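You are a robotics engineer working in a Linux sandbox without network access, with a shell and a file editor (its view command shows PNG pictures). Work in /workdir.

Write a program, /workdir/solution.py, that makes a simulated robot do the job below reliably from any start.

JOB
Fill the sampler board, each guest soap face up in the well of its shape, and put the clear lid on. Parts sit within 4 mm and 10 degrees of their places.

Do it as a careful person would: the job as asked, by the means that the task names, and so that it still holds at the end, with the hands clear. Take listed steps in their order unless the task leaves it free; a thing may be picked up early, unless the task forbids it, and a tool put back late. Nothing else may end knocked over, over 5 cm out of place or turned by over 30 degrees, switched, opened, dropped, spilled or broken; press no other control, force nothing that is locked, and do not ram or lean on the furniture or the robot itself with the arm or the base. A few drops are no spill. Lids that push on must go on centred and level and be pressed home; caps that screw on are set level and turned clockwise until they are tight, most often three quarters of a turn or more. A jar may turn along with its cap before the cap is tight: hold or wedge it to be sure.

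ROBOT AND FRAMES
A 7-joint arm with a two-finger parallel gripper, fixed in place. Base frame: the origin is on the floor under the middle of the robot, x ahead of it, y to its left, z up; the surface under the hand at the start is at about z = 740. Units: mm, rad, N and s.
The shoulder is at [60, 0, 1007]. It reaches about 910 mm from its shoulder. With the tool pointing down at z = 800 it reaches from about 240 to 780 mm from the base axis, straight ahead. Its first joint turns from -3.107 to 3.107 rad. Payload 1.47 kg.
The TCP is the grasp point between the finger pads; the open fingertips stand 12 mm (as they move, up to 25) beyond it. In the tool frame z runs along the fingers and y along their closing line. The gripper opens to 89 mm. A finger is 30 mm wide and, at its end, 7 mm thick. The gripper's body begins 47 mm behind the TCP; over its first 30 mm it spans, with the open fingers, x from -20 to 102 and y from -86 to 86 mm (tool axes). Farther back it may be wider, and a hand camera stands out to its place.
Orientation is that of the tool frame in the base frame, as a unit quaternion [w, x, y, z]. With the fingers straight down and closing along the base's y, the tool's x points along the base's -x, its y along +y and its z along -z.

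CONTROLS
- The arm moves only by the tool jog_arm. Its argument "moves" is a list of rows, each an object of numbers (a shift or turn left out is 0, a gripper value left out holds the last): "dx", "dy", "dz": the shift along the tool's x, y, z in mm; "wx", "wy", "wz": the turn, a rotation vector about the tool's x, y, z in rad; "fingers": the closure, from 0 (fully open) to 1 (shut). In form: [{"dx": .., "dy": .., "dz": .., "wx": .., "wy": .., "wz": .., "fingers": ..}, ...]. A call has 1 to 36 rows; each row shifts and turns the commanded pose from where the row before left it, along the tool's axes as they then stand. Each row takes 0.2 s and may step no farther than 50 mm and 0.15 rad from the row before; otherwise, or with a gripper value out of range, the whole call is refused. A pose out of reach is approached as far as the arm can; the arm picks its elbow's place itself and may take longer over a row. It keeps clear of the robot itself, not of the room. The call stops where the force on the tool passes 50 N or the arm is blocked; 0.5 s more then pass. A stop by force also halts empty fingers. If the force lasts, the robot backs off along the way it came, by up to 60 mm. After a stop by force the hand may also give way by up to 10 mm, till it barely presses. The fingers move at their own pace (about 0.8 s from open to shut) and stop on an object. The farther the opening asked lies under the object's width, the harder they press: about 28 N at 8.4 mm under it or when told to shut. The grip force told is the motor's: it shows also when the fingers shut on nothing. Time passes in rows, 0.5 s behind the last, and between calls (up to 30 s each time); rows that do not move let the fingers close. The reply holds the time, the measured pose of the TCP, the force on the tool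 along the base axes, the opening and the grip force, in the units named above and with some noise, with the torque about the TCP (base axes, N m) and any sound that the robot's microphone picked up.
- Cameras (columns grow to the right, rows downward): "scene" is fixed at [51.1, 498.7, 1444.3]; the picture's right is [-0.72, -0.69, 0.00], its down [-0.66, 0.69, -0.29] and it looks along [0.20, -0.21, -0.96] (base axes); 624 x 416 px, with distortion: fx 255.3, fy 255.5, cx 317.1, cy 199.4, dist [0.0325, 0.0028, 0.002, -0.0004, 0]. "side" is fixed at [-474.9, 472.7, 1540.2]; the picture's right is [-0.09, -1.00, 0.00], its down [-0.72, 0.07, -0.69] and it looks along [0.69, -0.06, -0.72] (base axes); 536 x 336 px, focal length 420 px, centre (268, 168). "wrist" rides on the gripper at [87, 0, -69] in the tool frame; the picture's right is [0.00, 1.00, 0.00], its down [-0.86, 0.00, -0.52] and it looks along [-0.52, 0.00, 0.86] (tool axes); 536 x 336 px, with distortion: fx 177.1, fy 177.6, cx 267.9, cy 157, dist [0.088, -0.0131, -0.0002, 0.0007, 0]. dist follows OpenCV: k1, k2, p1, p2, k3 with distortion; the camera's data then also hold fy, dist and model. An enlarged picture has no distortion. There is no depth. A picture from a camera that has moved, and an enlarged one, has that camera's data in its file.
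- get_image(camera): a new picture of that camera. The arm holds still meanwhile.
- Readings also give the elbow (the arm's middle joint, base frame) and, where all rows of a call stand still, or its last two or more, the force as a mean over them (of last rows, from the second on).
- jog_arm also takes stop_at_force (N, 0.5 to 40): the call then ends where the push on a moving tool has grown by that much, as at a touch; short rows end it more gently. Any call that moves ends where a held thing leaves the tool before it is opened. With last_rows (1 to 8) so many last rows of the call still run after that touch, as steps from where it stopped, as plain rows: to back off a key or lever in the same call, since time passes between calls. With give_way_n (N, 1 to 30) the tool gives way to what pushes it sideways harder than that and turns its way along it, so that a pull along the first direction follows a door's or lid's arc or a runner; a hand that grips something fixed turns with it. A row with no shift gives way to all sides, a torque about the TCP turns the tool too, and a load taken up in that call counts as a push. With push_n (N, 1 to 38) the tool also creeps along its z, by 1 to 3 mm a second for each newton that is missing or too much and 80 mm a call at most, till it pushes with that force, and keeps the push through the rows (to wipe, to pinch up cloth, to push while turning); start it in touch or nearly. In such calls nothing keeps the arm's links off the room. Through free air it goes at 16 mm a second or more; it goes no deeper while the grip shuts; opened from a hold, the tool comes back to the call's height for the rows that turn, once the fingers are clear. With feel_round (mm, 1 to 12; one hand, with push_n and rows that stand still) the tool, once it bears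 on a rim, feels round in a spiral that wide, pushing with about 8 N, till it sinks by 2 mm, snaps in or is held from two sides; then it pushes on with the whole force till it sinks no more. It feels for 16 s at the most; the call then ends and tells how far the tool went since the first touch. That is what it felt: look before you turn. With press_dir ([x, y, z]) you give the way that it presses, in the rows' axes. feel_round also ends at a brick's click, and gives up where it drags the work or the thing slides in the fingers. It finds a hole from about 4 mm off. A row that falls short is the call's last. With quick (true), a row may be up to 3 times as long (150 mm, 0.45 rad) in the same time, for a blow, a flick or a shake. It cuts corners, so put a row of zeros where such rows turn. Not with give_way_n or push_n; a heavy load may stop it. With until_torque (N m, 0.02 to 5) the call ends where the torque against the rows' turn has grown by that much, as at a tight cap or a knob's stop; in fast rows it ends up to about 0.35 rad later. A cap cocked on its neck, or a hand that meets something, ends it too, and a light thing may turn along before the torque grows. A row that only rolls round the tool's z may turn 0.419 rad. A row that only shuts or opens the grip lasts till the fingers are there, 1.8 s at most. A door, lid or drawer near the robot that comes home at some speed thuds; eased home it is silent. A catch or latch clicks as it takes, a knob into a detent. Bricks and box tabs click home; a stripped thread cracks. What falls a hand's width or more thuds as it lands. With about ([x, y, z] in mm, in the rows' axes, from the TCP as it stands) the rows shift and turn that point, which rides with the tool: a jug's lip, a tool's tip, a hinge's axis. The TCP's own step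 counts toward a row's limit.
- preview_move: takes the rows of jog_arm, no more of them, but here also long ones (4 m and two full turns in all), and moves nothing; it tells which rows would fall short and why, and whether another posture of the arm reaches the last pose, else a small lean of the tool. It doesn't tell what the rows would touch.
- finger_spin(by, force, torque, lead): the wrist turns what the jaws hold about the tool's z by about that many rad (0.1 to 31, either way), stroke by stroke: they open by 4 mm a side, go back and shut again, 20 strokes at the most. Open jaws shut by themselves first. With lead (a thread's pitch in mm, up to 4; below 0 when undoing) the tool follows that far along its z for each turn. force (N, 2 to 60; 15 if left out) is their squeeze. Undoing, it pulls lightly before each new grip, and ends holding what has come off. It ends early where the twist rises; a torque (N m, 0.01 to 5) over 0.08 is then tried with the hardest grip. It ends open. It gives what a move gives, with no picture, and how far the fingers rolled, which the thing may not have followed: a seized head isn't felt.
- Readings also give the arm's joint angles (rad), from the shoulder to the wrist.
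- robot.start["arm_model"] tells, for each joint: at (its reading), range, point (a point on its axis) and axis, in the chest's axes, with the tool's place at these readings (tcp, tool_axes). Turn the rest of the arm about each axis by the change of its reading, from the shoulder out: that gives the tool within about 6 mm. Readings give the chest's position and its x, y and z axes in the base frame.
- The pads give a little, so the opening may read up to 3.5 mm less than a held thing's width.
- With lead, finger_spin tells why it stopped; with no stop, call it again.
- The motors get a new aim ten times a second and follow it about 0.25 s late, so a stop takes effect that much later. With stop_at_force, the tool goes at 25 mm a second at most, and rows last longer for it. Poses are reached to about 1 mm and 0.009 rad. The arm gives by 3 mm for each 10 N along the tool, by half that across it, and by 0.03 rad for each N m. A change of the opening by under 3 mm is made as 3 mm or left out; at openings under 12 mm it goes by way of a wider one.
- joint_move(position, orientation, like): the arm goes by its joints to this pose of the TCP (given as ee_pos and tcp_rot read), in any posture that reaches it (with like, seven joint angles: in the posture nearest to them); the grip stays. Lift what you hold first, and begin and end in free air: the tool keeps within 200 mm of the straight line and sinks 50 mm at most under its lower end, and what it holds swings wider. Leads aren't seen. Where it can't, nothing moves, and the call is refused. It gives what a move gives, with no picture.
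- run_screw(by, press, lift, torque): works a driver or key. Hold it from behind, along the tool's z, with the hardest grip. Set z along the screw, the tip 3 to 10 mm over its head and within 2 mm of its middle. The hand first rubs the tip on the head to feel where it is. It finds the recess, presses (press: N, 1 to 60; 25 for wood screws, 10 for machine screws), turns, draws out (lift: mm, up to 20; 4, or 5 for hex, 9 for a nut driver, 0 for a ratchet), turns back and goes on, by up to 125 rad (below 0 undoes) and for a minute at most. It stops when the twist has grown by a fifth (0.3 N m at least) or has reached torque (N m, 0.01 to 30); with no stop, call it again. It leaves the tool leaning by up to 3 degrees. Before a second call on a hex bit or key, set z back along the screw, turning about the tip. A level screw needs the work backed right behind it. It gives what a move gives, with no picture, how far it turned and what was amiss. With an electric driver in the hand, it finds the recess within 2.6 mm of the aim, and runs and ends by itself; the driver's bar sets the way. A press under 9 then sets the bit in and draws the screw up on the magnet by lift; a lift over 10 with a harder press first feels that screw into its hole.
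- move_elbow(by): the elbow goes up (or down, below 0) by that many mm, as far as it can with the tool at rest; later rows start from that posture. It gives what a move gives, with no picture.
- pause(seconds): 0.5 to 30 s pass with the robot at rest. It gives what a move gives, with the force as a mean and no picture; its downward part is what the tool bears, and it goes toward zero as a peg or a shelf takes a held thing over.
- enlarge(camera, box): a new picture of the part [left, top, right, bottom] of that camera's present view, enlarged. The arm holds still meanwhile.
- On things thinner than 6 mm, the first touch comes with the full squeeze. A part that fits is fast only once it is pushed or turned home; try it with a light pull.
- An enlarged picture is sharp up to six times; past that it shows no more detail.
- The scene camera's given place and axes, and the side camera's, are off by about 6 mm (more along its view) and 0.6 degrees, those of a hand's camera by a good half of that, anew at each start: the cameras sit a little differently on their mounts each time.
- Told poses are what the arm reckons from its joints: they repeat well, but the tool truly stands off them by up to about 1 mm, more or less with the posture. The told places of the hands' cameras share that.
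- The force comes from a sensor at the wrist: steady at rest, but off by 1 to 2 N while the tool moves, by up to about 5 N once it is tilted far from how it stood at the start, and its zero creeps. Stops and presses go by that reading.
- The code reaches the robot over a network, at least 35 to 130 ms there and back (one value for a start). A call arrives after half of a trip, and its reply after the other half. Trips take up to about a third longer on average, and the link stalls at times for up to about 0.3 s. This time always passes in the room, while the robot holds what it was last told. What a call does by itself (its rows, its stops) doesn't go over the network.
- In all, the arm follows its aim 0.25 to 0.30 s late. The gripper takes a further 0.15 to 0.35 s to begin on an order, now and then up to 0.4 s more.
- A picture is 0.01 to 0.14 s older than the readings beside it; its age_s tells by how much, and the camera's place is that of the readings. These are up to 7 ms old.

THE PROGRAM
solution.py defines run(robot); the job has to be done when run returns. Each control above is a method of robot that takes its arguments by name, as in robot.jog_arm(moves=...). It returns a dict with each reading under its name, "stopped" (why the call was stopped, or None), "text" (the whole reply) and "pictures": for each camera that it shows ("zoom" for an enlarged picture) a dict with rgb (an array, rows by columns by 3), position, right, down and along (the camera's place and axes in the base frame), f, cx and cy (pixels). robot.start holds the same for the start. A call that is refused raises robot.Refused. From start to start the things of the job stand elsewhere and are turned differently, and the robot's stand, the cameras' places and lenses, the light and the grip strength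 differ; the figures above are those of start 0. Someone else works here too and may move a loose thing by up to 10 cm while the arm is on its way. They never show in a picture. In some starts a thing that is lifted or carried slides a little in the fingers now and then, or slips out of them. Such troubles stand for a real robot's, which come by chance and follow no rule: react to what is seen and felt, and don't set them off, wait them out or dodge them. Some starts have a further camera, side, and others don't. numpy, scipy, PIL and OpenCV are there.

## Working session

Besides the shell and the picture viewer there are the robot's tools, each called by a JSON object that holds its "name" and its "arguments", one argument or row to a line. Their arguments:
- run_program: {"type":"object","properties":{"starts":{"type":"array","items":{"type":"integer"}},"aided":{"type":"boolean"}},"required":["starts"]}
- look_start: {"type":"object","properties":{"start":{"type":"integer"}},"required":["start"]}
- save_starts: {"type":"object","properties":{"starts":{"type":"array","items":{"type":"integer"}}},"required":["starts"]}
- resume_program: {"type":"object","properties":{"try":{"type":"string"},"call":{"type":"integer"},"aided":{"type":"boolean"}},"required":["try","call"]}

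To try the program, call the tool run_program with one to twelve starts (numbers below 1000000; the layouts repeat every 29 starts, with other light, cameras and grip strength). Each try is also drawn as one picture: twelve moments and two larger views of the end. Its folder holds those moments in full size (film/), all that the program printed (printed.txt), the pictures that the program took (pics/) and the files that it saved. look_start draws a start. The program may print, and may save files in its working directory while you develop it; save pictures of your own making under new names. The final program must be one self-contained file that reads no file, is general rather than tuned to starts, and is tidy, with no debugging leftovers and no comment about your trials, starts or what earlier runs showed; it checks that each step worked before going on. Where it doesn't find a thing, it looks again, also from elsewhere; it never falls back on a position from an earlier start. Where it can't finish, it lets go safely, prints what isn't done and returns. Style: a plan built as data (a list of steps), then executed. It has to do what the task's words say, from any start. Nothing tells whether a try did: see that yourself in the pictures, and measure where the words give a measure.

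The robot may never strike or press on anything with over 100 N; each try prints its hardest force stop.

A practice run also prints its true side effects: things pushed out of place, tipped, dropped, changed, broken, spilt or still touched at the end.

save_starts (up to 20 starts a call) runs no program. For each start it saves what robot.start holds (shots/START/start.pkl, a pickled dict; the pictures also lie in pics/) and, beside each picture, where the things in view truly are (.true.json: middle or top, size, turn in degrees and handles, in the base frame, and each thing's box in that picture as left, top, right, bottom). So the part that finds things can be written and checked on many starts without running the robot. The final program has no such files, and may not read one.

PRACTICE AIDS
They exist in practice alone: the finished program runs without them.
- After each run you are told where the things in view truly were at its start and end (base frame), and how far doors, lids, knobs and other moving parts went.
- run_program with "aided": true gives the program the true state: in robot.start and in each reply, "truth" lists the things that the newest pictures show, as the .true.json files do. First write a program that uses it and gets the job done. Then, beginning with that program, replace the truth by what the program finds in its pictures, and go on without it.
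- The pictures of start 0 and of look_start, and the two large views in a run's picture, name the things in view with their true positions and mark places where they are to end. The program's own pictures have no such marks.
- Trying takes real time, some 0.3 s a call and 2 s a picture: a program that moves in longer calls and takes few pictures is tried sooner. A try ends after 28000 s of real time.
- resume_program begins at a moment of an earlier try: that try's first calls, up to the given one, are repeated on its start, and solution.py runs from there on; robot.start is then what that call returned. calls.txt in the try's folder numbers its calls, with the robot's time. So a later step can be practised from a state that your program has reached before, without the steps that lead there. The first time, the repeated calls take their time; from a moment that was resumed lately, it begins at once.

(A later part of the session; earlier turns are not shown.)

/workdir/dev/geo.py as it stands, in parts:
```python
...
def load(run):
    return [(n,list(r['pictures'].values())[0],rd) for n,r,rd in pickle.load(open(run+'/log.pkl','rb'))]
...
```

```bash
cd /workdir && cat dev/brief.sh; cat src/9_dev.py; cat src/9z_stress.py; dev/brief.sh 016 150 | head -c 22000
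```

```text
#!/bin/sh
for d in /workdir/runs/$1_start*; do echo "== $d"; grep -v "fit see_board\|fit shows_seated\|glimpse_board\|panel_evidence\|misfit\|fit_held.* q 0.[89]\|fit_held.* q 1\|fit_soap_again q 0.[89]\|fit_soap_again q 1\|fit measure_again  q 0.[89]\|fit measure_again  q 1\|fit_standing_soap .* q 0.9\|fit_standing_soap .* q 1\|best_move cost [0-3]\.. direct\|changed by as much\|short \[ *-\?[01]\.[0-9]* *-\?[01]\.[0-9]* *[0-2]\.\|tilt 0.0. width\|solve_mount\|^done: \(look\|meas\|check\)" $d/printed.txt | sed 's/array//g; s/  */ /g' | cut -c1-${2:-130}; done


# ======== DEV ========
import pickle as _pk, time as _tm, traceback as _tb, sys as _sys, os as _os
np.set_printoptions(precision=2, suppress=True, linewidth=200)
_LOG = []; _N = [0]; _P = [0]; _T = [0.0]
class _Proxy:
    def __init__(s, r): s._r = r; s.start = r.start; s.Refused = r.Refused
    def __getattr__(s, n):
        def f(**k):
            r = getattr(s._r, n)(**k); _N[0] += 1
            _LOG.append((n, k, {a: b for a, b in r.items() if a != 'text'}))
            if r.get('stopped'): print('   [%d] stop: %s' % (_N[0], r['stopped'][:90]), r.get('force'), r.get('opening'))
            if 'sound' in r.get('text', '') or 'thud' in r.get('text', ''): print('   [%d] SOUND' % _N[0], [l for l in r['text'].split('\n') if 'sound' in l or 'thud' in l])
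            if r.get('pictures'): _P[0] += 1
            return r
        return f
def _d(a, b): return difference(a, b) * [1, 1, 1, 1e3, 1e3, 1e3]
_DESC = {}
def _describe(name):
    f0 = globals()[name]
    def f(view, *a, **k):
        t = f0(view, *a, **k)
        t.contour._desc = (name, view._id, [x.name if isinstance(x, Soap) else set(x) if isinstance(x, set) else x for x in a], k)
        return t
    globals()[name] = f
for _n in ('outline_target', 'panel_target', 'board_target', 'lid_target'): _describe(_n)
_fit0 = fit
def fit(targets, guess, spread, reach, axes=np.eye(4)):
    r = _fit0(targets, guess, spread, reach, axes)
    nm = _sys._getframe(1).f_code.co_name
    if not nm.startswith('<') and not nm.startswith('fit_') and nm != 'panel_evidence':
        print('   [%d] fit %-14s q %.2f n %3d' % (_N[0], nm, r.quality, r.count), _d(r.frame, guess))
    if nm != '<genexpr>' or _sys._getframe(2).f_code.co_name != 'best_fit' or True:
        _LOG.append(('fit', nm, dict(call=_N[0], guess=guess, frame=r.frame, quality=r.quality, spread=spread, reach=reach, axes=axes, desc=[t.contour._desc for t in targets])))
    return r
_view0 = Scene.view
def _view(self, camera, picture):
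    v = _view0(self, camera, picture); v._id = len(_LOG) - 1
    _LOG.append(('view', camera, dict(id=v._id, tint=v.table_tint, correction=self.correction, opening=v.opening, aim=self.arm.aim, tool=self.arm.tool, vtool=v.tool,
        board=getattr(self, 'board', None), lid=getattr(self, 'lid', None), filled=set(getattr(self, 'filled', ())), table_z=getattr(self, 'table_z', 0))))
    return v
Scene.view = _view
_move0 = Arm.move
def _move(self, *stops, **how):
    r = _move0(self, *stops, **how)
    _LOG.append(('move', how, dict(target=stops[-1], tool=self.tool, arrived=r)))
    if not r: print('   [%d] short' % _N[0], _d(self.tool, stops[-1]))
    return r
Arm.move = _move
def _trace(cls, name, show):
    f0 = getattr(cls, name) if cls else globals()[name]
    def f(*a, **k):
        c0 = _tm.process_time(); r = f0(*a, **k); c = _tm.process_time() - c0
        print('   [%d] %s' % (_N[0], name), show(r, *a), '(%.1f s)' % c if c > 2 else ''); return r
    setattr(cls, name, f) if cls else globals().__setitem__(name, f)
def _fr(f): return '%s yaw %.0f tilt %.0f' % (f[:3, 3], np.degrees(yaw_of(f)), np.degrees(tilt_of(f)))
_trace(None, 'solve_mount', lambda r, *a: (_d(r[0], np.eye(4)), r[1][:3, 3], round(np.degrees(yaw_of(r[1])), 2), round(r[2], 2)))
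_trace(Job, 'pick', lambda r, j, s, f, g: (s.name, f[:3, 3], 'tilt %.2f width %.1f opening %.1f roll %.2f twist %.2f' % (np.pi - tilt_of(f @ g.tool), g.width, j.arm.opening, j.arm.wrist_roll, j.arm.twist), _d(j.hold.in_hand, inverse(g.tool))))
_trace(Planner, 'best_move', lambda r, p, f, s: 'cost %.1f %s' % (r.cost, 'direct' if r.stop is None else 'stop ' + _fr(r.stop)))
_trace(Arm, 'untwist', lambda r, a, t: 'twist %.2f roll %.2f' % (a.twist, a.wrist_roll))
_trace(None, 'fit_held_soap', lambda r, v, s, g: 'q %.2f n %d %s' % (r.quality, r.count, _d(inverse(v.tool) @ r.frame, inverse(v.tool) @ g)))
_trace(None, 'fit_held_lid', lambda r, v, g: 'q %.2f n %d %s' % (r.quality, r.count, _d(inverse(v[0].tool) @ r.frame, inverse(v[0].tool) @ g)))
_trace(None, 'fit_standing_soap', lambda r, v, s, n, w: '%s q %.2f n %d face %.2f %s' % (s.name, r.quality, r.count, face_likeness(v, s, r.frame), r.frame[:3, 3] - n))
_trace(None, 'fit_soap_again', lambda r, v, s, g: 'q %.2f n %d %s' % (r.quality, r.count, _d(r.frame, g)))
_trace(None, 'fit_fallen_soap', lambda r, v, s, n: '%s q %.2f n %d %s' % (s.name, r.quality, r.count, _fr(r.frame)))
_trace(None, 'fit_fallen_lid', lambda r, v, g: 'q %.2f n %d %s' % (r.quality, r.count, _fr(r.frame)))
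_trace(None, 'panel_evidence', lambda r, *a: '%.1f' % r)
_trace(None, 'colour_area', lambda r, *a: '%.0f' % r)
_misfit0 = misfit
def misfit(p, a, b):
    r = _misfit0(p, a, b)
    if _sys._getframe(1).f_code.co_name in ('align', 'hover_over'): print('   [%d] misfit %.2f' % (_N[0], r), _d(a, b))
    return r
_run0 = run
def run(robot):
    t0 = _tm.time(); c0 = _tm.process_time()
    try:
        _run0(_Proxy(robot))
    except Exception:
        print(_tb.format_exc())
    print('calls', _N[0], 'pics', _P[0], 'real %.0f cpu %.0f' % (_tm.time() - t0, _tm.process_time() - c0))
    _pk.dump((robot.start, _LOG), open('log.pkl', 'wb'))


# ======== STRESS ========
_RNG = np.random.default_rng(); _JOB = []; _DROPS = Counter()
_init0 = Job.__init__
def _init(self, robot):
    _init0(self, robot); _JOB.append(self)
Job.__init__ = _init
_move1 = Arm.move
def _stress_move(self, *stops, **how):
    j = _JOB[0]; caller = _sys._getframe(2).f_code.co_name
    if j.hold and caller == 'travel' and not how.get('touch'):
        part = j.hold.part
        chance = _LID_CHANCE if part is LID else _SOAP_CHANCE
        rows = self.rows_along(stops, 40.0)
        if _DROPS[part.name] < (1 + (_RNG.random() < 0.2)) and len(rows) > 3 and _RNG.random() < chance:
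            _DROPS[part.name] += 1
            k = min(len(rows), 34, int(len(rows) * _RNG.uniform(*(_LID_WHERE if part is LID else _SOAP_WHERE))) + 1)
            rows = rows[:k] + [{"dx": 0.0}] * 2
            rows[max(k - 2, 0)]["fingers"] = closure(self.opening + 8)
            print('   [%d] STRESS: dropping the %s at row %d' % (_N[0], part.name, k))
            self.read(self.robot.jog_arm(moves=rows))
            self.aim = self.tool; self.stopped = 'the held thing left the tool (injected)'
            return False
    return _move1(self, *stops, **how)
Arm.move = _stress_move
_SOAP_CHANCE, _LID_CHANCE, _SOAP_WHERE, _LID_WHERE = 0.5, 1.0, (0.5, 1.1), (0.3, 1.1)
_OTHER = 0.12
_find_soap0 = Job.find_soap
def _find_soap(self, soap):
    if _RNG.random() < _OTHER * 0.6:
        print('   [%d] STRESS: forgetting the %s' % (_N[0], soap.name)); self.scene.places[soap.name] = []
    return _find_soap0(self, soap)
Job.find_soap = _find_soap
_find_lid0 = Job.find_lid
def _find_lid(self):
    if _RNG.random() < 0.3:
        print('   [%d] STRESS: forgetting the lid' % _N[0]); self.scene.lid = None
    return _find_lid0(self)
Job.find_lid = _find_lid
_lower0 = Job.lower_into
def _lower(self, seat):
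    r = _RNG.random(); k = 2.5 if self.hold.part is LID else 1
    if r < _OTHER * k:
        a = _RNG.uniform(0, 6.3); d = _RNG.uniform(20, 100); y = _RNG.uniform(-.5, .5)
        print('   [%d] STRESS: board belief off by %.0f mm, %.2f rad' % (_N[0], d, y))
        self.scene.board = nudged(self.scene.board, np.array([d * np.cos(a), d * np.sin(a), 0, 0, 0, y]))
    elif r < 1.7 * _OTHER * k:
        print('   [%d] STRESS: pretending a bad hold' % _N[0])
        self.travel(self.overhead(self.scene.board @ seat @ inverse(self.hold.in_hand)))
        raise Setback('pretended')
    return _lower0(self, seat)
Job.lower_into = _lower
_scene0 = Scene.__init__
def _scene(self, robot, arm):
    _scene0(self, robot, arm)
    if _RNG.random() < 0.6:
        print('STRESS: no side camera'); self.first_views.pop('side', None)
Scene.__init__ = _scene
_SOAP_CHANCE, _LID_CHANCE = 0.35, 0.5
== /workdir/runs/016_start18
 [4] untwist twist 0.11 roll 0.01 
done: seat the moon soap
 [39] STRESS: dropping the star at row 8
seat the star soap: the star slipped out of the fingers
 [45] untwist twist 0.10 roll 0.01 
done: seat the star soap
done: seat the triangle soap
 [74] STRESS: dropping the heart at row 12
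seat the heart soap: the heart slipped out of the fingers
done: seat the heart soap
 [82] STRESS: forgetting the hexagon
 [94] STRESS: dropping the hexagon at row 8
seat the hexagon soap: the hexagon slipped out of the fingers
done: seat the hexagon soap
 [123] STRESS: dropping the clover at row 15
seat the clover soap: the clover slipped out of the fingers
 [132] fit_standing_soap clover q 0.33 n 195 face 0.99 [1.9 4.17 0.04] 
 [132] colour_area 1283 
 [138] fit_fallen_soap clover q 0.95 n 442 [541.95 76.62 777.44] yaw 44 tilt 90 (5.0 s)
 [138] best_move cost 14.3 stop [452.29 199.27 750.98] yaw -40 tilt 41 (3.3 s)
 [146] short [ 0.96 0.66 11.33 4.3 -2.27 -0.51]
 [152] fit_standing_soap clover q 0.88 n 188 face 1.00 [ 0.1 -0.4 -0.03] 
 [157] STRESS: board belief off by 35 mm, -0.29 rad
done: seat the clover soap
 [173] best_move cost 4.1 direct 
 [178] pick ('diamond', ([499.78, 592.51, 739.5 ]), 'tilt 0.23 width 28.9 opening 28.8 roll 0.88 twist 0.46', ([-0.11, -0.36, 1.27, -1.28, -3.4 , 11.9
done: seat the diamond soap
 [190] best_move cost 5.5 direct 
 [195] pick ('square', ([585.75, 575.18, 739.51]), 'tilt 0.38 width 34.0 opening 34.0 roll 0.56 twist 0.40', ([ 0.11, -0.17, 0.8 , -0.47, -0.78, 3.89]
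 [195] STRESS: board belief off by 37 mm, -0.37 rad
 [198] STRESS: dropping the square at row 4
seat the square soap: the square slipped out of the fingers
 [202] STRESS: forgetting the square
 [211] fit_standing_soap square q 0.33 n 184 face 1.00 [4.81 4.79 0.07] 
 [211] colour_area 1434 
 [217] fit_fallen_soap square q 1.00 n 474 [628.95 105.95 760.68] yaw 33 tilt 0 (4.9 s)
 [222] STRESS: board belief off by 49 mm, -0.30 rad
 [222] STRESS: dropping the square at row 3
seat the square soap: the square slipped out of the fingers
 [229] fit_standing_soap square q 0.41 n 184 face 1.00 [ 0.15 -1.82 0.02] 
 [229] colour_area 1610 
 [235] fit_fallen_soap square q 0.91 n 474 [633.26 104.69 755.55] yaw 34 tilt 23 (5.3 s)
 [235] best_move cost 9.9 stop [697.41 -57.52 739.64] yaw 0 tilt 0 (3.7 s)
 [240] fit_soap_again q 0.73 n 124 [-0.19 -0.4 -0.25 0.06 -0.06 17.35] 
 [240] pick ('square', ([633.26, 104.69, 755.55]), 'tilt 0.22 width 34.0 opening 34.0 roll 0.41 twist 0.17', ([ -0.17, 0.17, 0.37, -3.54, 1.12, -12.9 
 [243] short [ 0.15 -0.48 11.82 -1.64 4.26 -4.16]
done: seat the square soap
 [274] STRESS: dropping the drop at row 20
seat the drop soap: the drop slipped out of the fingers
 [281] fit_standing_soap drop q 0.42 n 163 face 1.00 [-4.93 4.47 -0.03] 
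 [281] colour_area 1335 
 [287] fit_fallen_soap drop q 0.99 n 420 [599.34 67.57 757.27] yaw 37 tilt 21 (11.3 s)
 [292] pick ('drop', ([599.34, 67.57, 757.27]), 'tilt 0.37 width 29.0 opening 28.8 roll -1.44 twist 0.45', ([-1.02, 0.08, -0.79, -3.89, 0.06, -5.27]))
done: seat the drop soap
 [301] STRESS: forgetting the oval
 [313] STRESS: board belief off by 29 mm, 0.41 rad
 [313] STRESS: dropping the oval at row 8
seat the oval soap: the oval slipped out of the fingers
 [320] fit_standing_soap oval q 0.39 n 183 face 1.00 [ 3.17 4.67 -0.01] 
 [320] colour_area 1528 
 [326] fit_fallen_soap oval q 0.99 n 435 [642.84 200.24 763.58] yaw 42 tilt 59 (6.4 s)
 [326] best_move cost 11.9 stop [523.62 235.5 745.18] yaw 80 tilt 18 (4.3 s)
 [331] fit_soap_again q 0.51 n 71 [ 5.18 1.18 0.04 -0.04 0.02 9.55] 
 [331] pick ('oval', ([642.84, 200.24, 763.58]), 'tilt 0.15 width 40.8 opening 28.4 roll 1.11 twist 0.16', ([-0.24, -0.39, -0.03, 2.42, -5.93, 2.39]))
 [334] short [-0.07 0.93 12.59 2.11 -3.39 1.65]
 [348] STRESS: dropping the oval at row 5
seat the oval soap: the oval slipped out of the fingers
done: seat the oval soap
 [359] STRESS: forgetting the lid
 [366] fit find_lid q 0.94 n 432 [-1.79 0.5 -0.07 0.31 0.01 18.4 ]
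 [371] STRESS: pretending a bad hold
 [371] STRESS: dropping the lid at row 10
put the lid on: the lid slipped out of the fingers
 [378] fit find_lid q 0.37 n 442 [-1.39 1.5 0. -0.01 0.22 3.62]
 [384] fit_fallen_lid q 0.89 n 1252 [542.51 -11. 761.76] yaw 65 tilt 8 (3.7 s)
 [389] pick ('lid', ([542.51, -11. , 761.76]), 'tilt 0.13 width 27.8 opening 27.6 roll -0.18 twist 0.12', ([-0.36, 1.28, -0.61, -2.5 , -1.03, 3.59])) 
done: put the lid on
 [402] fit check_lid q 1.00 n 413 [ 0.47 0.11 0.52 1.71 -3.72 -1.74]
calls 402 pics 175 real 488 cpu 93
== /workdir/runs/016_start20
 [4] untwist twist 0.13 roll -0.02 
 [22] STRESS: dropping the moon at row 13
seat the moon soap: the moon slipped out of the fingers
 [28] untwist twist 0.12 roll -0.01 
done: seat the moon soap
 [55] STRESS: dropping the star at row 6
seat the star soap: the star slipped out of the fingers
 [62] fit_standing_soap star q 0.38 n 196 face 1.00 [0.73 1.79 0.12] 
 [62] colour_area 1673 
 [68] fit_fallen_soap star q 0.78 n 506 [639.56 5.43 760.89] yaw 42 tilt 0 (5.2 s)
done: seat the star soap
 [95] fit_held_soap q 0.78 n 177 [ 0.03 -0.06 -0.06 2.92 -1.26 -0.56] 
done: seat the triangle soap
 [108] stop: stopped in row 6: the held thing left the tool; the commanded pose is now the measured one [0.2, 0.2, 0.2] 0.0
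 [108] short [-193.34 145.82 -0.43 6.21 -2.91 1345.9 ]
seat the heart soap: the heart slipped out of the fingers
 [119] STRESS: dropping the heart at row 16
seat the heart soap: the heart slipped out of the fingers
 [123] STRESS: forgetting the heart
 [130] fit_standing_soap heart q 0.48 n 177 face 1.00 [10.29 2.82 -0.09] 
 [130] colour_area 1470 
 [136] fit_fallen_soap heart q 0.93 n 435 [658.1 90.66 756.68] yaw 126 tilt 26 (12.5 s)
 [136] best_move cost 4.2 direct (3.3 s)
 [141] fit_soap_again q 0.62 n 155 [-0.38 0.17 -0.21 0.26 0.25 16.39] 
 [141] pick ('heart', ([658.1 , 90.66, 756.68]), 'tilt 0.19 width 35.7 opening 35.6 roll -0.39 twist 0.11', ([ -0.89, -0.15, 0.9 , -0.83, -1.42, -16.5
done: seat the heart soap
 [150] STRESS: forgetting the hexagon
done: seat the hexagon soap
 [180] STRESS: dropping the clover at row 11
seat the clover soap: the clover slipped out of the fingers
 [193] stop: stopped in row 4: the held thing left the tool; the commanded pose is now the measured one [0.0, 0.3, 0.2] 0.0
 [193] short [-40.67 41.97 0.08 3.85 -1.38 76.7 ]
seat the clover soap: the clover slipped out of the fingers
 [201] fit_standing_soap clover q 0.89 n 184 face 1.00 [ 0.04 -0.15 -0.23] 
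done: seat the clover soap
 [223] STRESS: dropping the diamond at row 8
< truncated lines 263-270 >
 [284] STRESS: forgetting the oval
 [291] fit_standing_soap oval q 0.79 n 187 face 1.00 [-1.48 -0.88 -0.51] 
 [291] best_move cost 16.5 stop [608.93 329.05 739.29] yaw 120 tilt 0 (4.4 s)
 [296] pick ('oval', ([776.16, 456.77, 738.78]), 'tilt 0.70 width 45.0 opening 44.8 roll -0.74 twist 0.17', ([-0.96, -0.2 , -0.09, 2.39, 0.03, -1.9 ])
 [296] STRESS: dropping the oval at row 18
seat the oval soap: the oval slipped out of the fingers
 [302] untwist twist 0.14 roll -0.02 
done: seat the oval soap
 [322] STRESS: forgetting the lid
 [329] fit find_lid q 0.86 n 442 [ -0.23 0.97 -0.09 -0.06 -0.14 -16.79]
 [334] STRESS: board belief off by 84 mm, 0.13 rad
 [338] STRESS: dropping the lid at row 5
put the lid on: the lid slipped out of the fingers
 [345] fit find_lid q 0.54 n 431 [-0.24 1.82 0.31 -0.39 -0.02 10.19]
 [351] fit_fallen_lid q 0.93 n 1288 [606.82 59.71 749.2 ] yaw 1 tilt 0 (3.8 s)
done: put the lid on
 [353] fit check_lid q 1.00 n 414 [ 0.38 -0.02 -0.04 -6.02 -1.71 -1.67]
calls 353 pics 154 real 400 cpu 72
== /workdir/runs/016_start24
 [26] STRESS: pretending a bad hold
 [26] STRESS: dropping the moon at row 14
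seat the moon soap: the moon slipped out of the fingers
 [33] fit_standing_soap moon q 0.30 n 210 face 1.00 [5.03 2.08 0.04] 
 [33] colour_area 1542 
 [39] fit_fallen_soap moon q 0.96 n 487 [468.19 69.74 761.81] yaw 81 tilt 0 (14.2 s)
done: seat the moon soap
 [58] untwist twist 0.10 roll -0.01 
done: seat the star soap
 [84] STRESS: dropping the triangle at row 8
seat the triangle soap: the triangle slipped out of the fingers
 [91] fit_standing_soap triangle q 0.48 n 188 face 1.00 [ 5.23 -2.7 -0.03] 
 [91] colour_area 1197 
 [97] fit_fallen_soap triangle q 0.94 n 459 [550.48 127.69 758.16] yaw 62 tilt 20 (5.8 s)
 [102] pick ('triangle', ([550.48, 127.69, 758.16]), 'tilt 0.23 width 36.7 opening 36.9 roll -0.79 twist 0.24', ([-0.15, -0.08, 0.42, 0.61, -2.01, 9.1
done: seat the triangle soap
 [119] STRESS: dropping the heart at row 14
seat the heart soap: the heart slipped out of the fingers
 [128] fit_standing_soap heart q 0.35 n 183 face 1.00 [5.3 1.3 0.1] 
 [128] colour_area 1662 
 [134] fit_fallen_soap heart q 0.97 n 455 [694.3 110.49 760.96] yaw 173 tilt 0 (14.4 s)
done: seat the heart soap
 [156] STRESS: dropping the hexagon at row 11
seat the hexagon soap: the hexagon slipped out of the fingers
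done: seat the hexagon soap
done: seat the clover soap
 [192] STRESS: board belief off by 57 mm, -0.19 rad
 [192] STRESS: dropping the diamond at row 14
seat the diamond soap: the diamond slipped out of the fingers
 [199] fit_standing_soap diamond q 0.54 n 172 face 1.00 [ 1.76 -3.36 0.13] 
 [199] colour_area 1308 
 [205] fit_fallen_soap diamond q 0.99 n 447 [541.18 183.1 745.79] yaw 171 tilt 12 (8.1 s)
 [205] best_move cost 16.0 stop [403.08 205.65 740.44] yaw -20 tilt 0 (3.1 s)
 [210] fit_soap_again q 0.70 n 144 [ 0.45 0.55 -0.11 -0.1 0.02 12.44] 
 [213] short [ 0.56 0.35 13. 0.99 -1.76 -3.01]
 [224] fit_soap_again q 0.76 n 172 [-0.04 -0.01 -0.15 -0.17 -0.06 7.26] 
 [224] pick ('diamond', ([404.12, 205.44, 740.51]), 'tilt 0.15 width 28.9 opening 28.9 roll 1.58 twist 0.02', ([-0.52, 0.08, -0.62, -2.2 , -2.56, -7.5
done: seat the diamond soap
 [239] best_move cost 6.2 direct 
 [241] fit_soap_again q 0.75 n 158 [ 0.31 -0.12 -0.79 -0.02 0.03 2.09] 
 [244] fit_soap_again q 0.76 n 119 [-0.15 0.28 0.31 -0.11 0.08 -1.37] 
 [244] pick ('square', ([635.08, 560.14, 740.26]), 'tilt 0.38 width 34.0 opening 33.8 roll -0.04 twist 0.26', ([-0.51, -0.3 , -0.21, 1.69, -0.58, 0.57
done: seat the square soap
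 [261] STRESS: dropping the drop at row 14
seat the drop soap: the drop slipped out of the fingers
 [268] fit_standing_soap drop q 0.47 n 176 face 1.00 [ 3.18 -5.49 -0.15] 
 [268] colour_area 1280 
 [274] fit_fallen_soap drop q 0.92 n 420 [662.93 129.76 758.87] yaw -174 tilt 39 (11.2 s)
 [274] best_move cost 10.2 stop [649.48 249.23 743.46] yaw 180 tilt 8 (2.7 s)
 [279] pick ('drop', ([662.93, 129.76, 758.87]), 'tilt 0.29 width 29.0 opening 28.9 roll 1.80 twist 0.27', ([-0.68, -0.08, 1.17, 1.84, 6.32, 16.24])) 
 [282] short [-0.07 1.47 11.66 4.23 -3.74 2.39]
done: seat the drop soap
 [311] STRESS: dropping the oval at row 12
seat the oval soap: the oval slipped out of the fingers
 [320] fit_standing_soap oval q 0.73 n 186 face 1.00 [-0.05 1.12 -0.33] 
 [320] colour_area 1449 
 [326] fit_fallen_soap oval q 0.88 n 435 [506.09 210.67 764.62] yaw -9 tilt 180 (6.6 s)
 [326] best_move cost 39.9 stop [471.7 246.79 767.67] yaw -160 tilt 103 (4.1 s)
 [331] pick ('oval', ([506.09, 210.67, 764.62]), 'tilt 0.34 width 28.0 opening 28.1 roll -0.55 twist 0.23', ([-0.94, -0.26, 0.31, 6.23, -4.31, 13.33])
 [334] short [ 0.4 0.2 12.09 2.14 -4.09 1.47]
 [340] fit_standing_soap oval q 0.40 n 164 face 1.00 [ 1.23 -1.32 -0.05] 
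 [340] colour_area 1292 
 [346] fit_fallen_soap oval q 0.96 n 435 [471.04 251.7 763.17] yaw 20 tilt 90 (6.9 s)
 [346] best_move cost 11.3 stop [471.7 246.79 754.44] yaw -60 tilt 38 (3.6 s)
 [351] pick ('oval', ([471.04, 251.7 , 763.17]), 'tilt 0.36 width 28.0 opening 28.1 roll 1.87 twist 0.38', ([-0.49, -0.01, 0.17, -5.16, 0.82, 6.06])) 
 [354] short [ 0.17 -0.36 10.93 -0.44 5.63 1.47]
done: seat the oval soap
 [381] fit find_lid q 0.95 n 437 [ -1.94 -1.92 -0.24 0.27 -0.7 -14.44]
 [386] STRESS: board belief off by 91 mm, 0.25 rad
 [386] STRESS: dropping the lid at row 14
put the lid on: the lid slipped out of the fingers
 [393] fit find_lid q 0.58 n 442 [ 2.43 -1.22 0.19 -0.09 0.42 -11.99]
 [399] fit_fallen_lid q 0.91 n 1283 [ 572.32 -127.93 751.65] yaw 116 tilt 4 (3.5 s)
 [404] STRESS: board belief off by 53 mm, -0.15 rad
done: put the lid on
 [427] fit check_lid q 1.00 n 420 [ 0.49 0.19 0.15 -2.34 -2.86 3.03]
calls 427 pics 182 real 577 cpu 130
== /workdir/runs/016_start25
STRESS: no side camera
 [4] untwist twist 0.12 roll -0.02 
 [22] STRESS: board belief off by 100 mm, -0.06 rad
 [22] STRESS: dropping the moon at row 11
seat the moon soap: the moon slipped out of the fingers
 [28] untwist twist 0.11 roll -0.02 
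 [31] fit_standing_soap moon q 0.41 n 198 face 1.00 [ 7.41 -0.01 0.04] 
 [31] colour_area 1437 
 [37] fit_fallen_soap moon q 0.94 n 498 [533.65 177.65 761.07] yaw -7 tilt 0 (14.0 s)
done: seat the moon soap
done: seat the star soap
 [77] fit_soap_again q 0.15 n 156 [-6.17 7.13 -0.02 0.01 0.01 3.02] 
seat the triangle soap: the triangle is not where it was
 [84] fit_standing_soap triangle q 0.89 n 187 face 1.00 [-0.67 0.19 -0.33] 
done: seat the triangle soap
done: seat the heart soap
 [123] STRESS: dropping the hexagon at row 9
 [124] stop: stopped in row 5: the held thing left the tool; the commanded pose is now the measured one [0.2, -0.2, 0.6] 0.0
seat the hexagon soap: the hexagon slipped out of the fingers
done: seat the hexagon soap
 [154] STRESS: dropping the clover at row 11
seat the clover soap: the clover slipped out of the fingers
done: seat the clover soap
 [165] fit_standing_soap diamond q 0.88 n 172 face 1.00 [-1.85 -1.35 0.1 ] 
 [165] best_move cost 4.9 stop [557.65 402.43 740. ] yaw 140 tilt 0 (2.1 s)
 [170] pick ('diamond', ([660.37, 510.33, 740.11]), 'tilt 0.38 width 28.9 opening 28.8 roll -0.26 twist 0.06', ([ -1.11, 0.41, 0.99, 2.83, -4.46, -15.
 [170] STRESS: dropping the diamond at row 8
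seat the diamond soap: the diamond slipped out of the fingers
 [177] colour_area 1082 
 [183] fit_fallen_soap diamond q 1.00 n 447 [580.75 423.59 740.07] yaw 125 tilt 0 (7.4 s)
 [188] STRESS: pretending a bad hold
seat the diamond soap: pretended
 [190] STRESS: dropping the diamond at row 6
done: seat the diamond soap
 [219] STRESS: pretending a bad hold
seat the square soap: pretended
 [224] short [-0.02 0.03 12.12 -2.32 1.62 -3.31]
done: seat the square soap
done: seat the drop soap
done: seat the oval soap
 [286] fit find_lid q 0.87 n 433 [-1.46 1.33 -0.22 0.08 -0.57 -5.88]
 [291] STRESS: board belief off by 62 mm, 0.01 rad
 [291] STRESS: dropping the lid at row 7
put the lid on: the lid slipped out of the fingers
 [298] fit find_lid q 0.37 n 420 [-2.17 -1.22 0. 0.06 -0.03 11.61]
 [304] fit_fallen_lid q 0.86 n 1326 [525.23 -75. 757.77] yaw 35 tilt 15 (3.5 s)
 [309] pick ('lid', ([525.23, -75. , 757.77]), 'tilt 0.11 width 27.8 opening 27.6 roll -0.49 twist 0.65', ([ 0.42, 0.03, 0.47, -3.03, 1.07, -0.57])) 
done: put the lid on
 [325] fit check_lid q 0.93 n 411 [ 0.53 -1.34 0.28 9.57 -16.11 -6.14]
check the lid: the lid is not seated
 [330] fit find_lid q 0.50 n 442 [ 4.19 10.74 0.4 -0.06 0.51 18.81]
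 [336] fit_fallen_lid q 0.95 n 1250 [583.85 142.58 750.58] yaw 85 tilt 1 (3.4 s)
done: put the lid on
 [338] fit check_lid q 0.96 n 402 [ 0.64 -0.45 0.26 -2.88 -1.81 -0.53]
calls 338 pics 146 real 393 cpu 70
== /workdir/runs/016_start3
STRESS: no side camera
 [20] STRESS: board belief off by 35 mm, 0.21 rad
done: seat the moon soap
 [33] STRESS: forgetting the star
 [35] untwist twist 0.12 roll -0.02 
done: seat the star soap
done: seat the triangle soap
done: seat the heart soap
 [99] STRESS: dropping the hexagon at row 7
seat the hexagon soap: the hexagon slipped out of the fingers
 [108] fit_standing_soap hexagon q 0.46 n 186 face 1.00 [ 1.51 -2.7 0.01] 
 [108] colour_area 2596 
 [114] fit_fallen_soap hexagon q 0.93 n 456 [497.11 144.68 761.46] yaw 32 tilt 0 (3.9 s)
done: seat the hexagon soap
 [131] best_move cost 4.4 direct 
 [136] pick ('clover', ([758.11, 316.25, 740.52]), 'tilt 0.30 width 34.4 opening 34.4 roll -0.70 twist 0.01', ([ 0.56, -0.05, 0.72, -3.94, -1.83, -0.1
done: seat the clover soap
 [153] STRESS: dropping the diamond at row 7
seat the diamond soap: the diamond slipped out of the fingers
 [160] fit_standing_soap diamond q 0.71 n 173 face 1.00 [ 7.66 2.54 -0.21] 
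 [160] colour_area 1294 
 [166] fit_fallen_soap diamond q 1.00 n 447 [451.21 185.04 761.57] yaw 94 tilt 0 (8.5 s)
done: seat the diamond soap
 [189] STRESS: dropping the square at row 5
seat the square soap: the square slipped out of the fingers
 [198] fit_standing_soap square q 0.84 n 184 face 1.00 [ 2.83 0.46 -0.26] 
done: seat the square soap
 [221] STRESS: dropping the drop at row 14
seat the drop soap: the drop slipped out of the fingers
 [228] fit_standing_soap drop q 0.39 n 171 face 0.89 [-5.74 2.81 -0.01] 
 [228] colour_area 1707 
 [234] fit_fallen_soap drop q 1.00 n 420 [485. 56.53 774.92] yaw -166 tilt 1 (13.3 s)
 [239] STRESS: pretending a bad hold
seat the drop soap: pretended
 [244] short [-0.09 0.13 13.33 -4.38 0.9 2.24]
done: seat the drop soap
 [268] best_move cost 5.2 stop [584.57 366.64 740.5 ] yaw 80 tilt 0 
 [273] pick ('oval', ([695.33, 447.92, 740.33]), 'tilt 0.38 width 28.0 opening 28.0 roll 0.47 twist 0.47', ([ 0.24, -0.14, -0.88, 3.67, -2.27, -3.14])
 [273] STRESS: dropping the oval at row 12
seat the oval soap: the oval slipped out of the fingers
done: seat the oval soap
 [300] fit find_lid q 0.90 n 439 [-0.42 1.38 -0.18 0.28 -0.59 -1.45]
 [305] STRESS: pretending a bad hold
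 [305] STRESS: dropping the lid at row 7
put the lid on: the lid slipped out of the fingers
 [312] fit find_lid q 0.35 n 442 [-1.56 -1.21 -0. 0.03 0.01 6.56]
 [318] fit_fallen_lid q 0.89 n 1326 [552.98 -82.81 758.6 ] yaw 44 tilt 15 (3.4 s)
 [323] pick ('lid', ([552.98, -82.81, 758.6 ]), 'tilt 0.19 width 27.8 opening 27.5 roll -0.42 twist 0.21', ([ 1.24, 0.26, -0.04, -3.11, 1.19, 4.76])) 
 [323] STRESS: board belief off by 31 mm, -0.19 rad
done: put the lid on
 [340] fit check_lid q 0.95 n 413 [-0.55 -0.35 0.35 4.04 -8.19 -1.85]
calls 340 pics 147 real 407 cpu 68
== /workdir/runs/016_start6
 [4] untwist twist 0.11 roll 0.01 
 [19] fit_soap_again q 0.01 n 179 [ -9.22 8.21 0. 0. -0. -79.29] 
seat the moon soap: the moon is not where it was
done: seat the moon soap
 [49] STRESS: dropping the star at row 6
seat the star soap: the star slipped out of the fingers
done: seat the star soap
 [80] stop: stopped in row 5: the held thing left the tool; the commanded pose is now the measured one [-0.1, 0.1, -0.4] 12.6
 [80] short [ -94.19 160.89 -0.94 -2.31 0.14 1140.57]
seat the triangle soap: the triangle slipped out of the fingers
done: seat the triangle soap
 [103] STRESS: forgetting the heart
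 [115] STRESS: board belief off by 48 mm, -0.01 rad
seat the heart soap: the board is not to be seen
 [119] STRESS: dropping the heart at row 7
 [126] untwist twist 0.10 roll 0.01 
 [145] stop: stopped in row 5: the held thing left the tool; the commanded pose is now the measured one [0.0, -0.5, 0.1] 0.0
 [145] short [ -80.94 -33.65 0.31 -0. 3.53 -456.29]
seat the heart soap: the heart slipped out of the fingers
 [148] STRESS: forgetting the heart
done: seat the heart soap
 [178] STRESS: dropping the hexagon at row 7
seat the hexagon soap: the hexagon slipped out of the fingers
 [187] fit_standing_soap hexagon q 0.31 n 170 face 0.99 [1.22 1.62 0.08] 
 [187] colour_area 1825 
 [193] fit_fallen_soap hexagon q 0.93 n 456 [500.58 175.23 757.8 ] yaw -2 tilt 90 (4.5 s)
 [193] best_move cost 14.1 stop [471.7 246.79 752.35] yaw -160 tilt 41 (2.9 s)
 [201] short [ 0.2 0.19 12.16 1.68 -0.53 -1.12]
done: seat the hexagon soap
 [221] STRESS: forgetting the clover
done: seat the clover soap
 [245] fit_standing_soap diamond q 0.87 n 173 face 1.00 [-2.04 -1.51 0.12] 
 [250] pick ('diamond', ([675.46, 418.66, 740.45]), 'tilt 0.15 width 28.9 opening 28.9 roll -0.21 twist 0.10', ([-0.12, -0.19, -0.72, 1.27, -0.7 , 0.8
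done: seat the diamond soap
 [267] fit_soap_again q 0.77 n 111 [ 0.01 0.35 -0.18 -0.05 0.21 9.54] 
 [267] STRESS: pretending a bad hold
seat the square soap: pretended
 [272] short [ 0.38 0.4 10.69 0.35 -1.97 2.94]
 [284] STRESS: dropping the square at row 6
seat the square soap: the square slipped out of the fingers
 [293] fit_standing_soap square q 0.43 n 185 face 0.83 [ 2.02 -3.54 0. ] 
 [293] colour_area 980 
 [299] fit_fallen_soap square q 0.89 n 474 [547.25 163.36 756.38] yaw 1 tilt 90 (4.7 s)
 [299] best_move cost 10.9 stop [523.62 235.5 750.91] yaw 120 tilt 38 (3.5 s)
 [304] pick ('square', ([547.25, 163.36, 756.38]), 'tilt 0.34 width 34.0 opening 34.0 roll -2.20 twist 0.22', ([ 0.19, 0.47, -0.6 , -1.24, 2.63, 6.37]
 [307] short [ 0.56 -0.32 23.66 3.14 -4.5 -3.06]
 [319] stop: stopped in row 4: the held thing left the tool; the commanded pose is now the measured one [0.0, -0.2, 0.0] 0.0
 [319] short [-14.93 84.19 0.62 2.86 4.06 495.54]
seat the square soap: the square slipped out of the fingers
 [330] STRESS: dropping the drop at row 19
seat the drop soap: the drop slipped out of the fingers
done: seat the drop soap
 [346] STRESS: board belief off by 53 mm, -0.25 rad
 [346] STRESS: dropping the oval at row 12
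seat the oval soap: the oval slipped out of the fingers
 [353] fit_standing_soap oval q 0.40 n 145 face 0.94 [5.71 7.66 0.08] 
 [353] colour_area 1715 
 [359] fit_fallen_soap oval q 1.00 n 435 [441.15 104.85 775.42] yaw 146 tilt 90 (6.5 s)
 [359] best_move cost 16.0 stop [589.78 181.46 749.57] yaw 100 tilt 41 (3.7 s)
 [367] short [-0.54 0.61 10.64 -2.55 -2.33 -4.31]
 [378] STRESS: pretending a bad hold
 [378] STRESS: 
```

```bash
cd /workdir && awk '/^ *\[30[0-9]\]|^ *\[3[1-3][0-9]\]|lid/' runs/016_start25/printed.txt | sed 's/array//g; s/  */ /g' | cut -c1-170 | tail -60; awk 'length > 100 {print FILENAME": "FNR": "length}' src/[1-6]_*.py
```

```text
 [286] fit find_lid q 0.87 n 433 [-1.46 1.33 -0.22 0.08 -0.57 -5.88]
 [291] pick ('lid', ([ 468.19, -168.49, 739.78]), 'tilt 0.00 width 27.8 opening 27.6 roll -0.91 twist 0.73', ([ 0.45, -0.31, -0.42, -2.59, -1.28, 4.26])) 
 [291] STRESS: dropping the lid at row 7
put the lid on: the lid slipped out of the fingers
 [298] fit find_lid q 0.37 n 420 [-2.17 -1.22 0. 0.06 -0.03 11.61]
 [304] fit_fallen_lid q 0.86 n 1326 [525.23 -75. 757.77] yaw 35 tilt 15 (3.5 s)
 [304] best_move cost 1.0 direct 
 [306] fit measure_again q 0.94 n 373 [-0.42 0.75 -0.73 -0.14 -0.39 -1.75]
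 [309] fit measure_again q 0.83 n 264 [ 0.7 0.66 -0.24 -0.53 -0.35 -0.57]
 [309] pick ('lid', ([525.23, -75. , 757.77]), 'tilt 0.11 width 27.8 opening 27.6 roll -0.49 twist 0.65', ([ 0.42, 0.03, 0.47, -3.03, 1.07, -0.57])) 
 [312] fit_held_lid q 1.00 n 273 [ 2.37 -0. 3.52 -2.25 56.29 2.35] 
 [313] fit see_board q 0.05 n 252 [ 7.15 -2.08 -0. -0. -0. 31.95]
 [313] fit see_board q 0.80 n 210 [ 5.11 -1.92 -0.41 -0.2 -0.16 24.98]
 [313] fit see_board q 0.76 n 192 [ 4.97 -1.88 -0.36 -0.17 -0.1 22.5 ]
 [313] misfit 61.06 [ 36.29 -47.87 57.19 -7.88 -55.54 6.08]
 [316] fit_held_lid q 0.97 n 259 [-0.13 -0.02 -0.03 -0.17 0.11 0.05] 
 [317] fit see_board q 0.93 n 227 [-6.08 0.91 0.08 -0.02 -0.16 -4.09]
 [317] misfit 7.59 [ 6.47 -0.37 60.38 -2.18 -0.24 7.14]
 [320] fit_held_lid q 0.98 n 262 [-0.04 -0.03 -0.04 0.5 0.05 -0.53] 
 [320] fit glimpse_board q 0.85 n 110 [-0.11 -0.02 -0.02 -0.07 -0.14 0.18]
 [320] misfit 0.58 [-0.25 -0.07 14.36 -2.2 0.13 -1.89]
done: put the lid on
 [325] fit check_lid q 0.93 n 411 [ 0.53 -1.34 0.28 9.57 -16.11 -6.14]
check the lid: the lid is not seated
 [330] fit find_lid q 0.50 n 442 [ 4.19 10.74 0.4 -0.06 0.51 18.81]
 [336] fit_fallen_lid q 0.95 n 1250 [583.85 142.58 750.58] yaw 85 tilt 1 (3.4 s)
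done: put the lid on
 [338] fit check_lid q 0.96 n 402 [ 0.64 -0.45 0.26 -2.88 -1.81 -0.53]
done: check the lid
src/1_parts.py: 170: 101
src/1_parts.py: 245: 101
src/2_vision.py: 115: 105
src/2_vision.py: 129: 103
src/2_vision.py: 167: 101
src/2_vision.py: 197: 101
src/2_vision.py: 216: 103
src/2_vision.py: 403: 101
src/2_vision.py: 414: 101
src/2_vision.py: 415: 102
src/2_vision.py: 461: 102
src/2_vision.py: 472: 103
src/4_plan.py: 73: 102
src/4_plan.py: 149: 101
src/5_scene.py: 120: 103
src/6_job.py: 171: 101
src/6_job.py: 337: 103
src/6_job.py: 361: 102
```

```bash
cd /workdir && ls runs/016_start25 runs/016_start25/film; grep -h "check_lid" runs/01[3-6]*/printed.txt | sed 's/  */ /g'
```

```text
runs/016_start25:
calls.txt
film
film.png
log.pkl
pics
printed.txt
solution.py

runs/016_start25/film:
00_0s.png
01_23s.png
02_50s.png
03_90s.png
04_114s.png
05_144s.png
06_173s.png
07_224s.png
08_285s.png
09_357s.png
10_446s.png
11_538s.png
 [283] fit check_lid q 0.97 n 412 [-0.47 0.09 0.03 1.79 -8.12 0.42]
 [408] fit check_lid q 0.94 n 414 [-0.22 0.29 0.06 6.13 -6.5 -4.56]
 [289] fit check_lid q 1.00 n 413 [ 0.16 -0.08 0.55 -0.87 -5.37 -2.15]
 [393] fit check_lid q 0.90 n 408 [ 0.3 -0.55 0.07 5.17 -3.14 5.25]
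 [354] fit check_lid q 0.91 n 408 [-0.2 0.29 -0.01 7.32 -5.97 3.95]
 [300] fit check_lid q 1.00 n 292 [ 0.23 -0.02 0.74 0.37 0.97 -5.15]
 [385] fit check_lid q 1.00 n 413 [-0.38 0.33 0.16 1.66 -6.74 1.57]
 [508] fit check_lid q 0.93 n 421 [ 0.2 -0.08 0.12 7.9 -2.02 2.59]
 [314] fit check_lid q 0.97 n 412 [0.09 0.6 0.32 7.14 0.73 1.79]
 [464] fit check_lid q 0.95 n 414 [-0.45 -0.26 0.14 7.85 -4.15 2.35]
 [387] fit check_lid q 0.99 n 414 [ 0.14 0. 0.02 7.25 -2.75 -1.86]
 [433] fit check_lid q 0.98 n 409 [-0.19 -0.65 0.26 6.31 -3.69 2.87]
 [402] fit check_lid q 1.00 n 413 [ 0.47 0.11 0.52 1.71 -3.72 -1.74]
 [353] fit check_lid q 1.00 n 414 [ 0.38 -0.02 -0.04 -6.02 -1.71 -1.67]
 [427] fit check_lid q 1.00 n 420 [ 0.49 0.19 0.15 -2.34 -2.86 3.03]
 [325] fit check_lid q 0.93 n 411 [ 0.53 -1.34 0.28 9.57 -16.11 -6.14]
 [338] fit check_lid q 0.96 n 402 [ 0.64 -0.45 0.26 -2.88 -1.81 -0.53]
 [340] fit check_lid q 0.95 n 413 [-0.55 -0.35 0.35 4.04 -8.19 -1.85]
 [510] fit check_lid q 0.89 n 411 [ 0.42 0.06 0.27 6.63 -6.74 6.27]
```

```bash
cd /workdir && ls shots | head -40; ls shots/0 shots/0/pics; python3 -c "
import json
d=json.load(open('shots/0/pics/000_scene.true.json'))
print(json.dumps(d)[:3500])"; grep -n "lid" runs/016_start25/calls.txt | head; tail -22 runs/016_start25/calls.txt | cut -c1-260
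```

```text
0
1
10
11
12
13
14
15
16
17
18
19
2
20
21
22
23
24
25
26
27
28
3
4
5
6
7
8
9
shots/0:
pics
start.pkl

shots/0/pics:
000_scene.json
000_scene.png
000_scene.true.json
000_side.json
000_side.png
000_side.true.json
000_wrist.json
000_wrist.png
000_wrist.true.json
{"time_s": 0.0, "things": [{"name": "sampler board", "centre": [345.0, 416.0, 750.0], "size": [306.0, 136.0, 21.0], "yaw": -45.0, "tilt": 0, "foot_top_z": [740.0, 761.0], "box": [235, 132, 288, 235]}, {"name": "heart guest soap", "centre": [235.0, 333.0, 752.0], "size": [40.0, 37.0, 24.0], "yaw": 29.0, "tilt": 0, "foot_top_z": [740.0, 764.0], "box": [302, 178, 316, 194]}, {"name": "star guest soap", "centre": [576.0, 300.0, 752.0], "size": [41.0, 39.0, 24.0], "yaw": -42.0, "tilt": 0, "foot_top_z": [740.0, 764.0], "box": [232, 99, 247, 115]}, {"name": "hexagon guest soap", "centre": [1.0, 579.0, 752.0], "size": [36.0, 41.0, 24.0], "yaw": 60.0, "tilt": 0, "foot_top_z": [740.0, 764.0], "box": [301, 306, 317, 325]}, {"name": "oval guest soap", "centre": [162.0, 679.0, 752.0], "size": [28.0, 45.0, 24.0], "yaw": -128.0, "tilt": 0, "foot_top_z": [740.0, 764.0], "box": [227, 289, 242, 309]}, {"name": "moon guest soap", "centre": [307.0, 297.0, 752.0], "size": [32.0, 44.0, 24.0], "yaw": -1.0, "tilt": 0, "foot_top_z": [740.0, 764.0], "box": [293, 151, 307, 168]}, {"name": "clover guest soap", "centre": [97.0, 638.0, 752.0], "size": [41.0, 41.0, 24.0], "yaw": -29.0, "tilt": 0, "foot_top_z": [740.0, 764.0], "box": [255, 296, 274, 315]}, {"name": "drop guest soap", "centre": [438.0, 526.0, 752.0], "size": [29.0, 44.0, 24.0], "yaw": 156.0, "tilt": 0, "foot_top_z": [740.0, 764.0], "box": [202, 180, 221, 192]}, {"name": "square guest soap", "centre": [-34.0, 728.0, 752.0], "size": [34.0, 34.0, 24.0], "yaw": 14.0, "tilt":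 0, "foot_top_z": [740.0, 764.0], "box": [264, 366, 285, 393]}, {"name": "triangle guest soap", "centre": [364.0, 570.0, 752.0], "size": [42.0, 37.0, 24.0], "yaw": 133.0, "tilt": 0, "foot_top_z": [740.0, 764.0], "box": [207, 205, 225, 222]}, {"name": "diamond guest soap", "centre": [367.0, 664.0, 752.0], "size": [33.0, 50.0, 24.0], "yaw": 111.0, "tilt": 0, "foot_top_z": [740.0, 764.0], "box": [178, 231, 199, 244]}, {"name": "clear sampler lid", "centre": [564.0, 58.0, 771.0], "size": [306.0, 136.0, 61.0], "yaw": -54.0, "tilt": 0, "foot_top_z": [740.0, 801.0], "box": [266, 19, 324, 106]}]}
317 504.0 s get_image
318 507.1 s jog_arm
319 507.2 s enlarge
320 507.2 s enlarge
321 510.5 s jog_arm
322 512.9 s jog_arm
323 514.7 s jog_arm
324 516.3 s jog_arm
325 516.4 s enlarge
326 517.4 s jog_arm
327 518.4 s jog_arm
328 519.8 s jog_arm
329 519.9 s get_image
330 520.4 s enlarge
331 524.7 s jog_arm
332 524.8 s enlarge
333 528.8 s jog_arm
334 528.9 s enlarge
335 533.0 s jog_arm
336 533.0 s enlarge
337 538.1 s jog_arm
338 538.1 s enlarge
```

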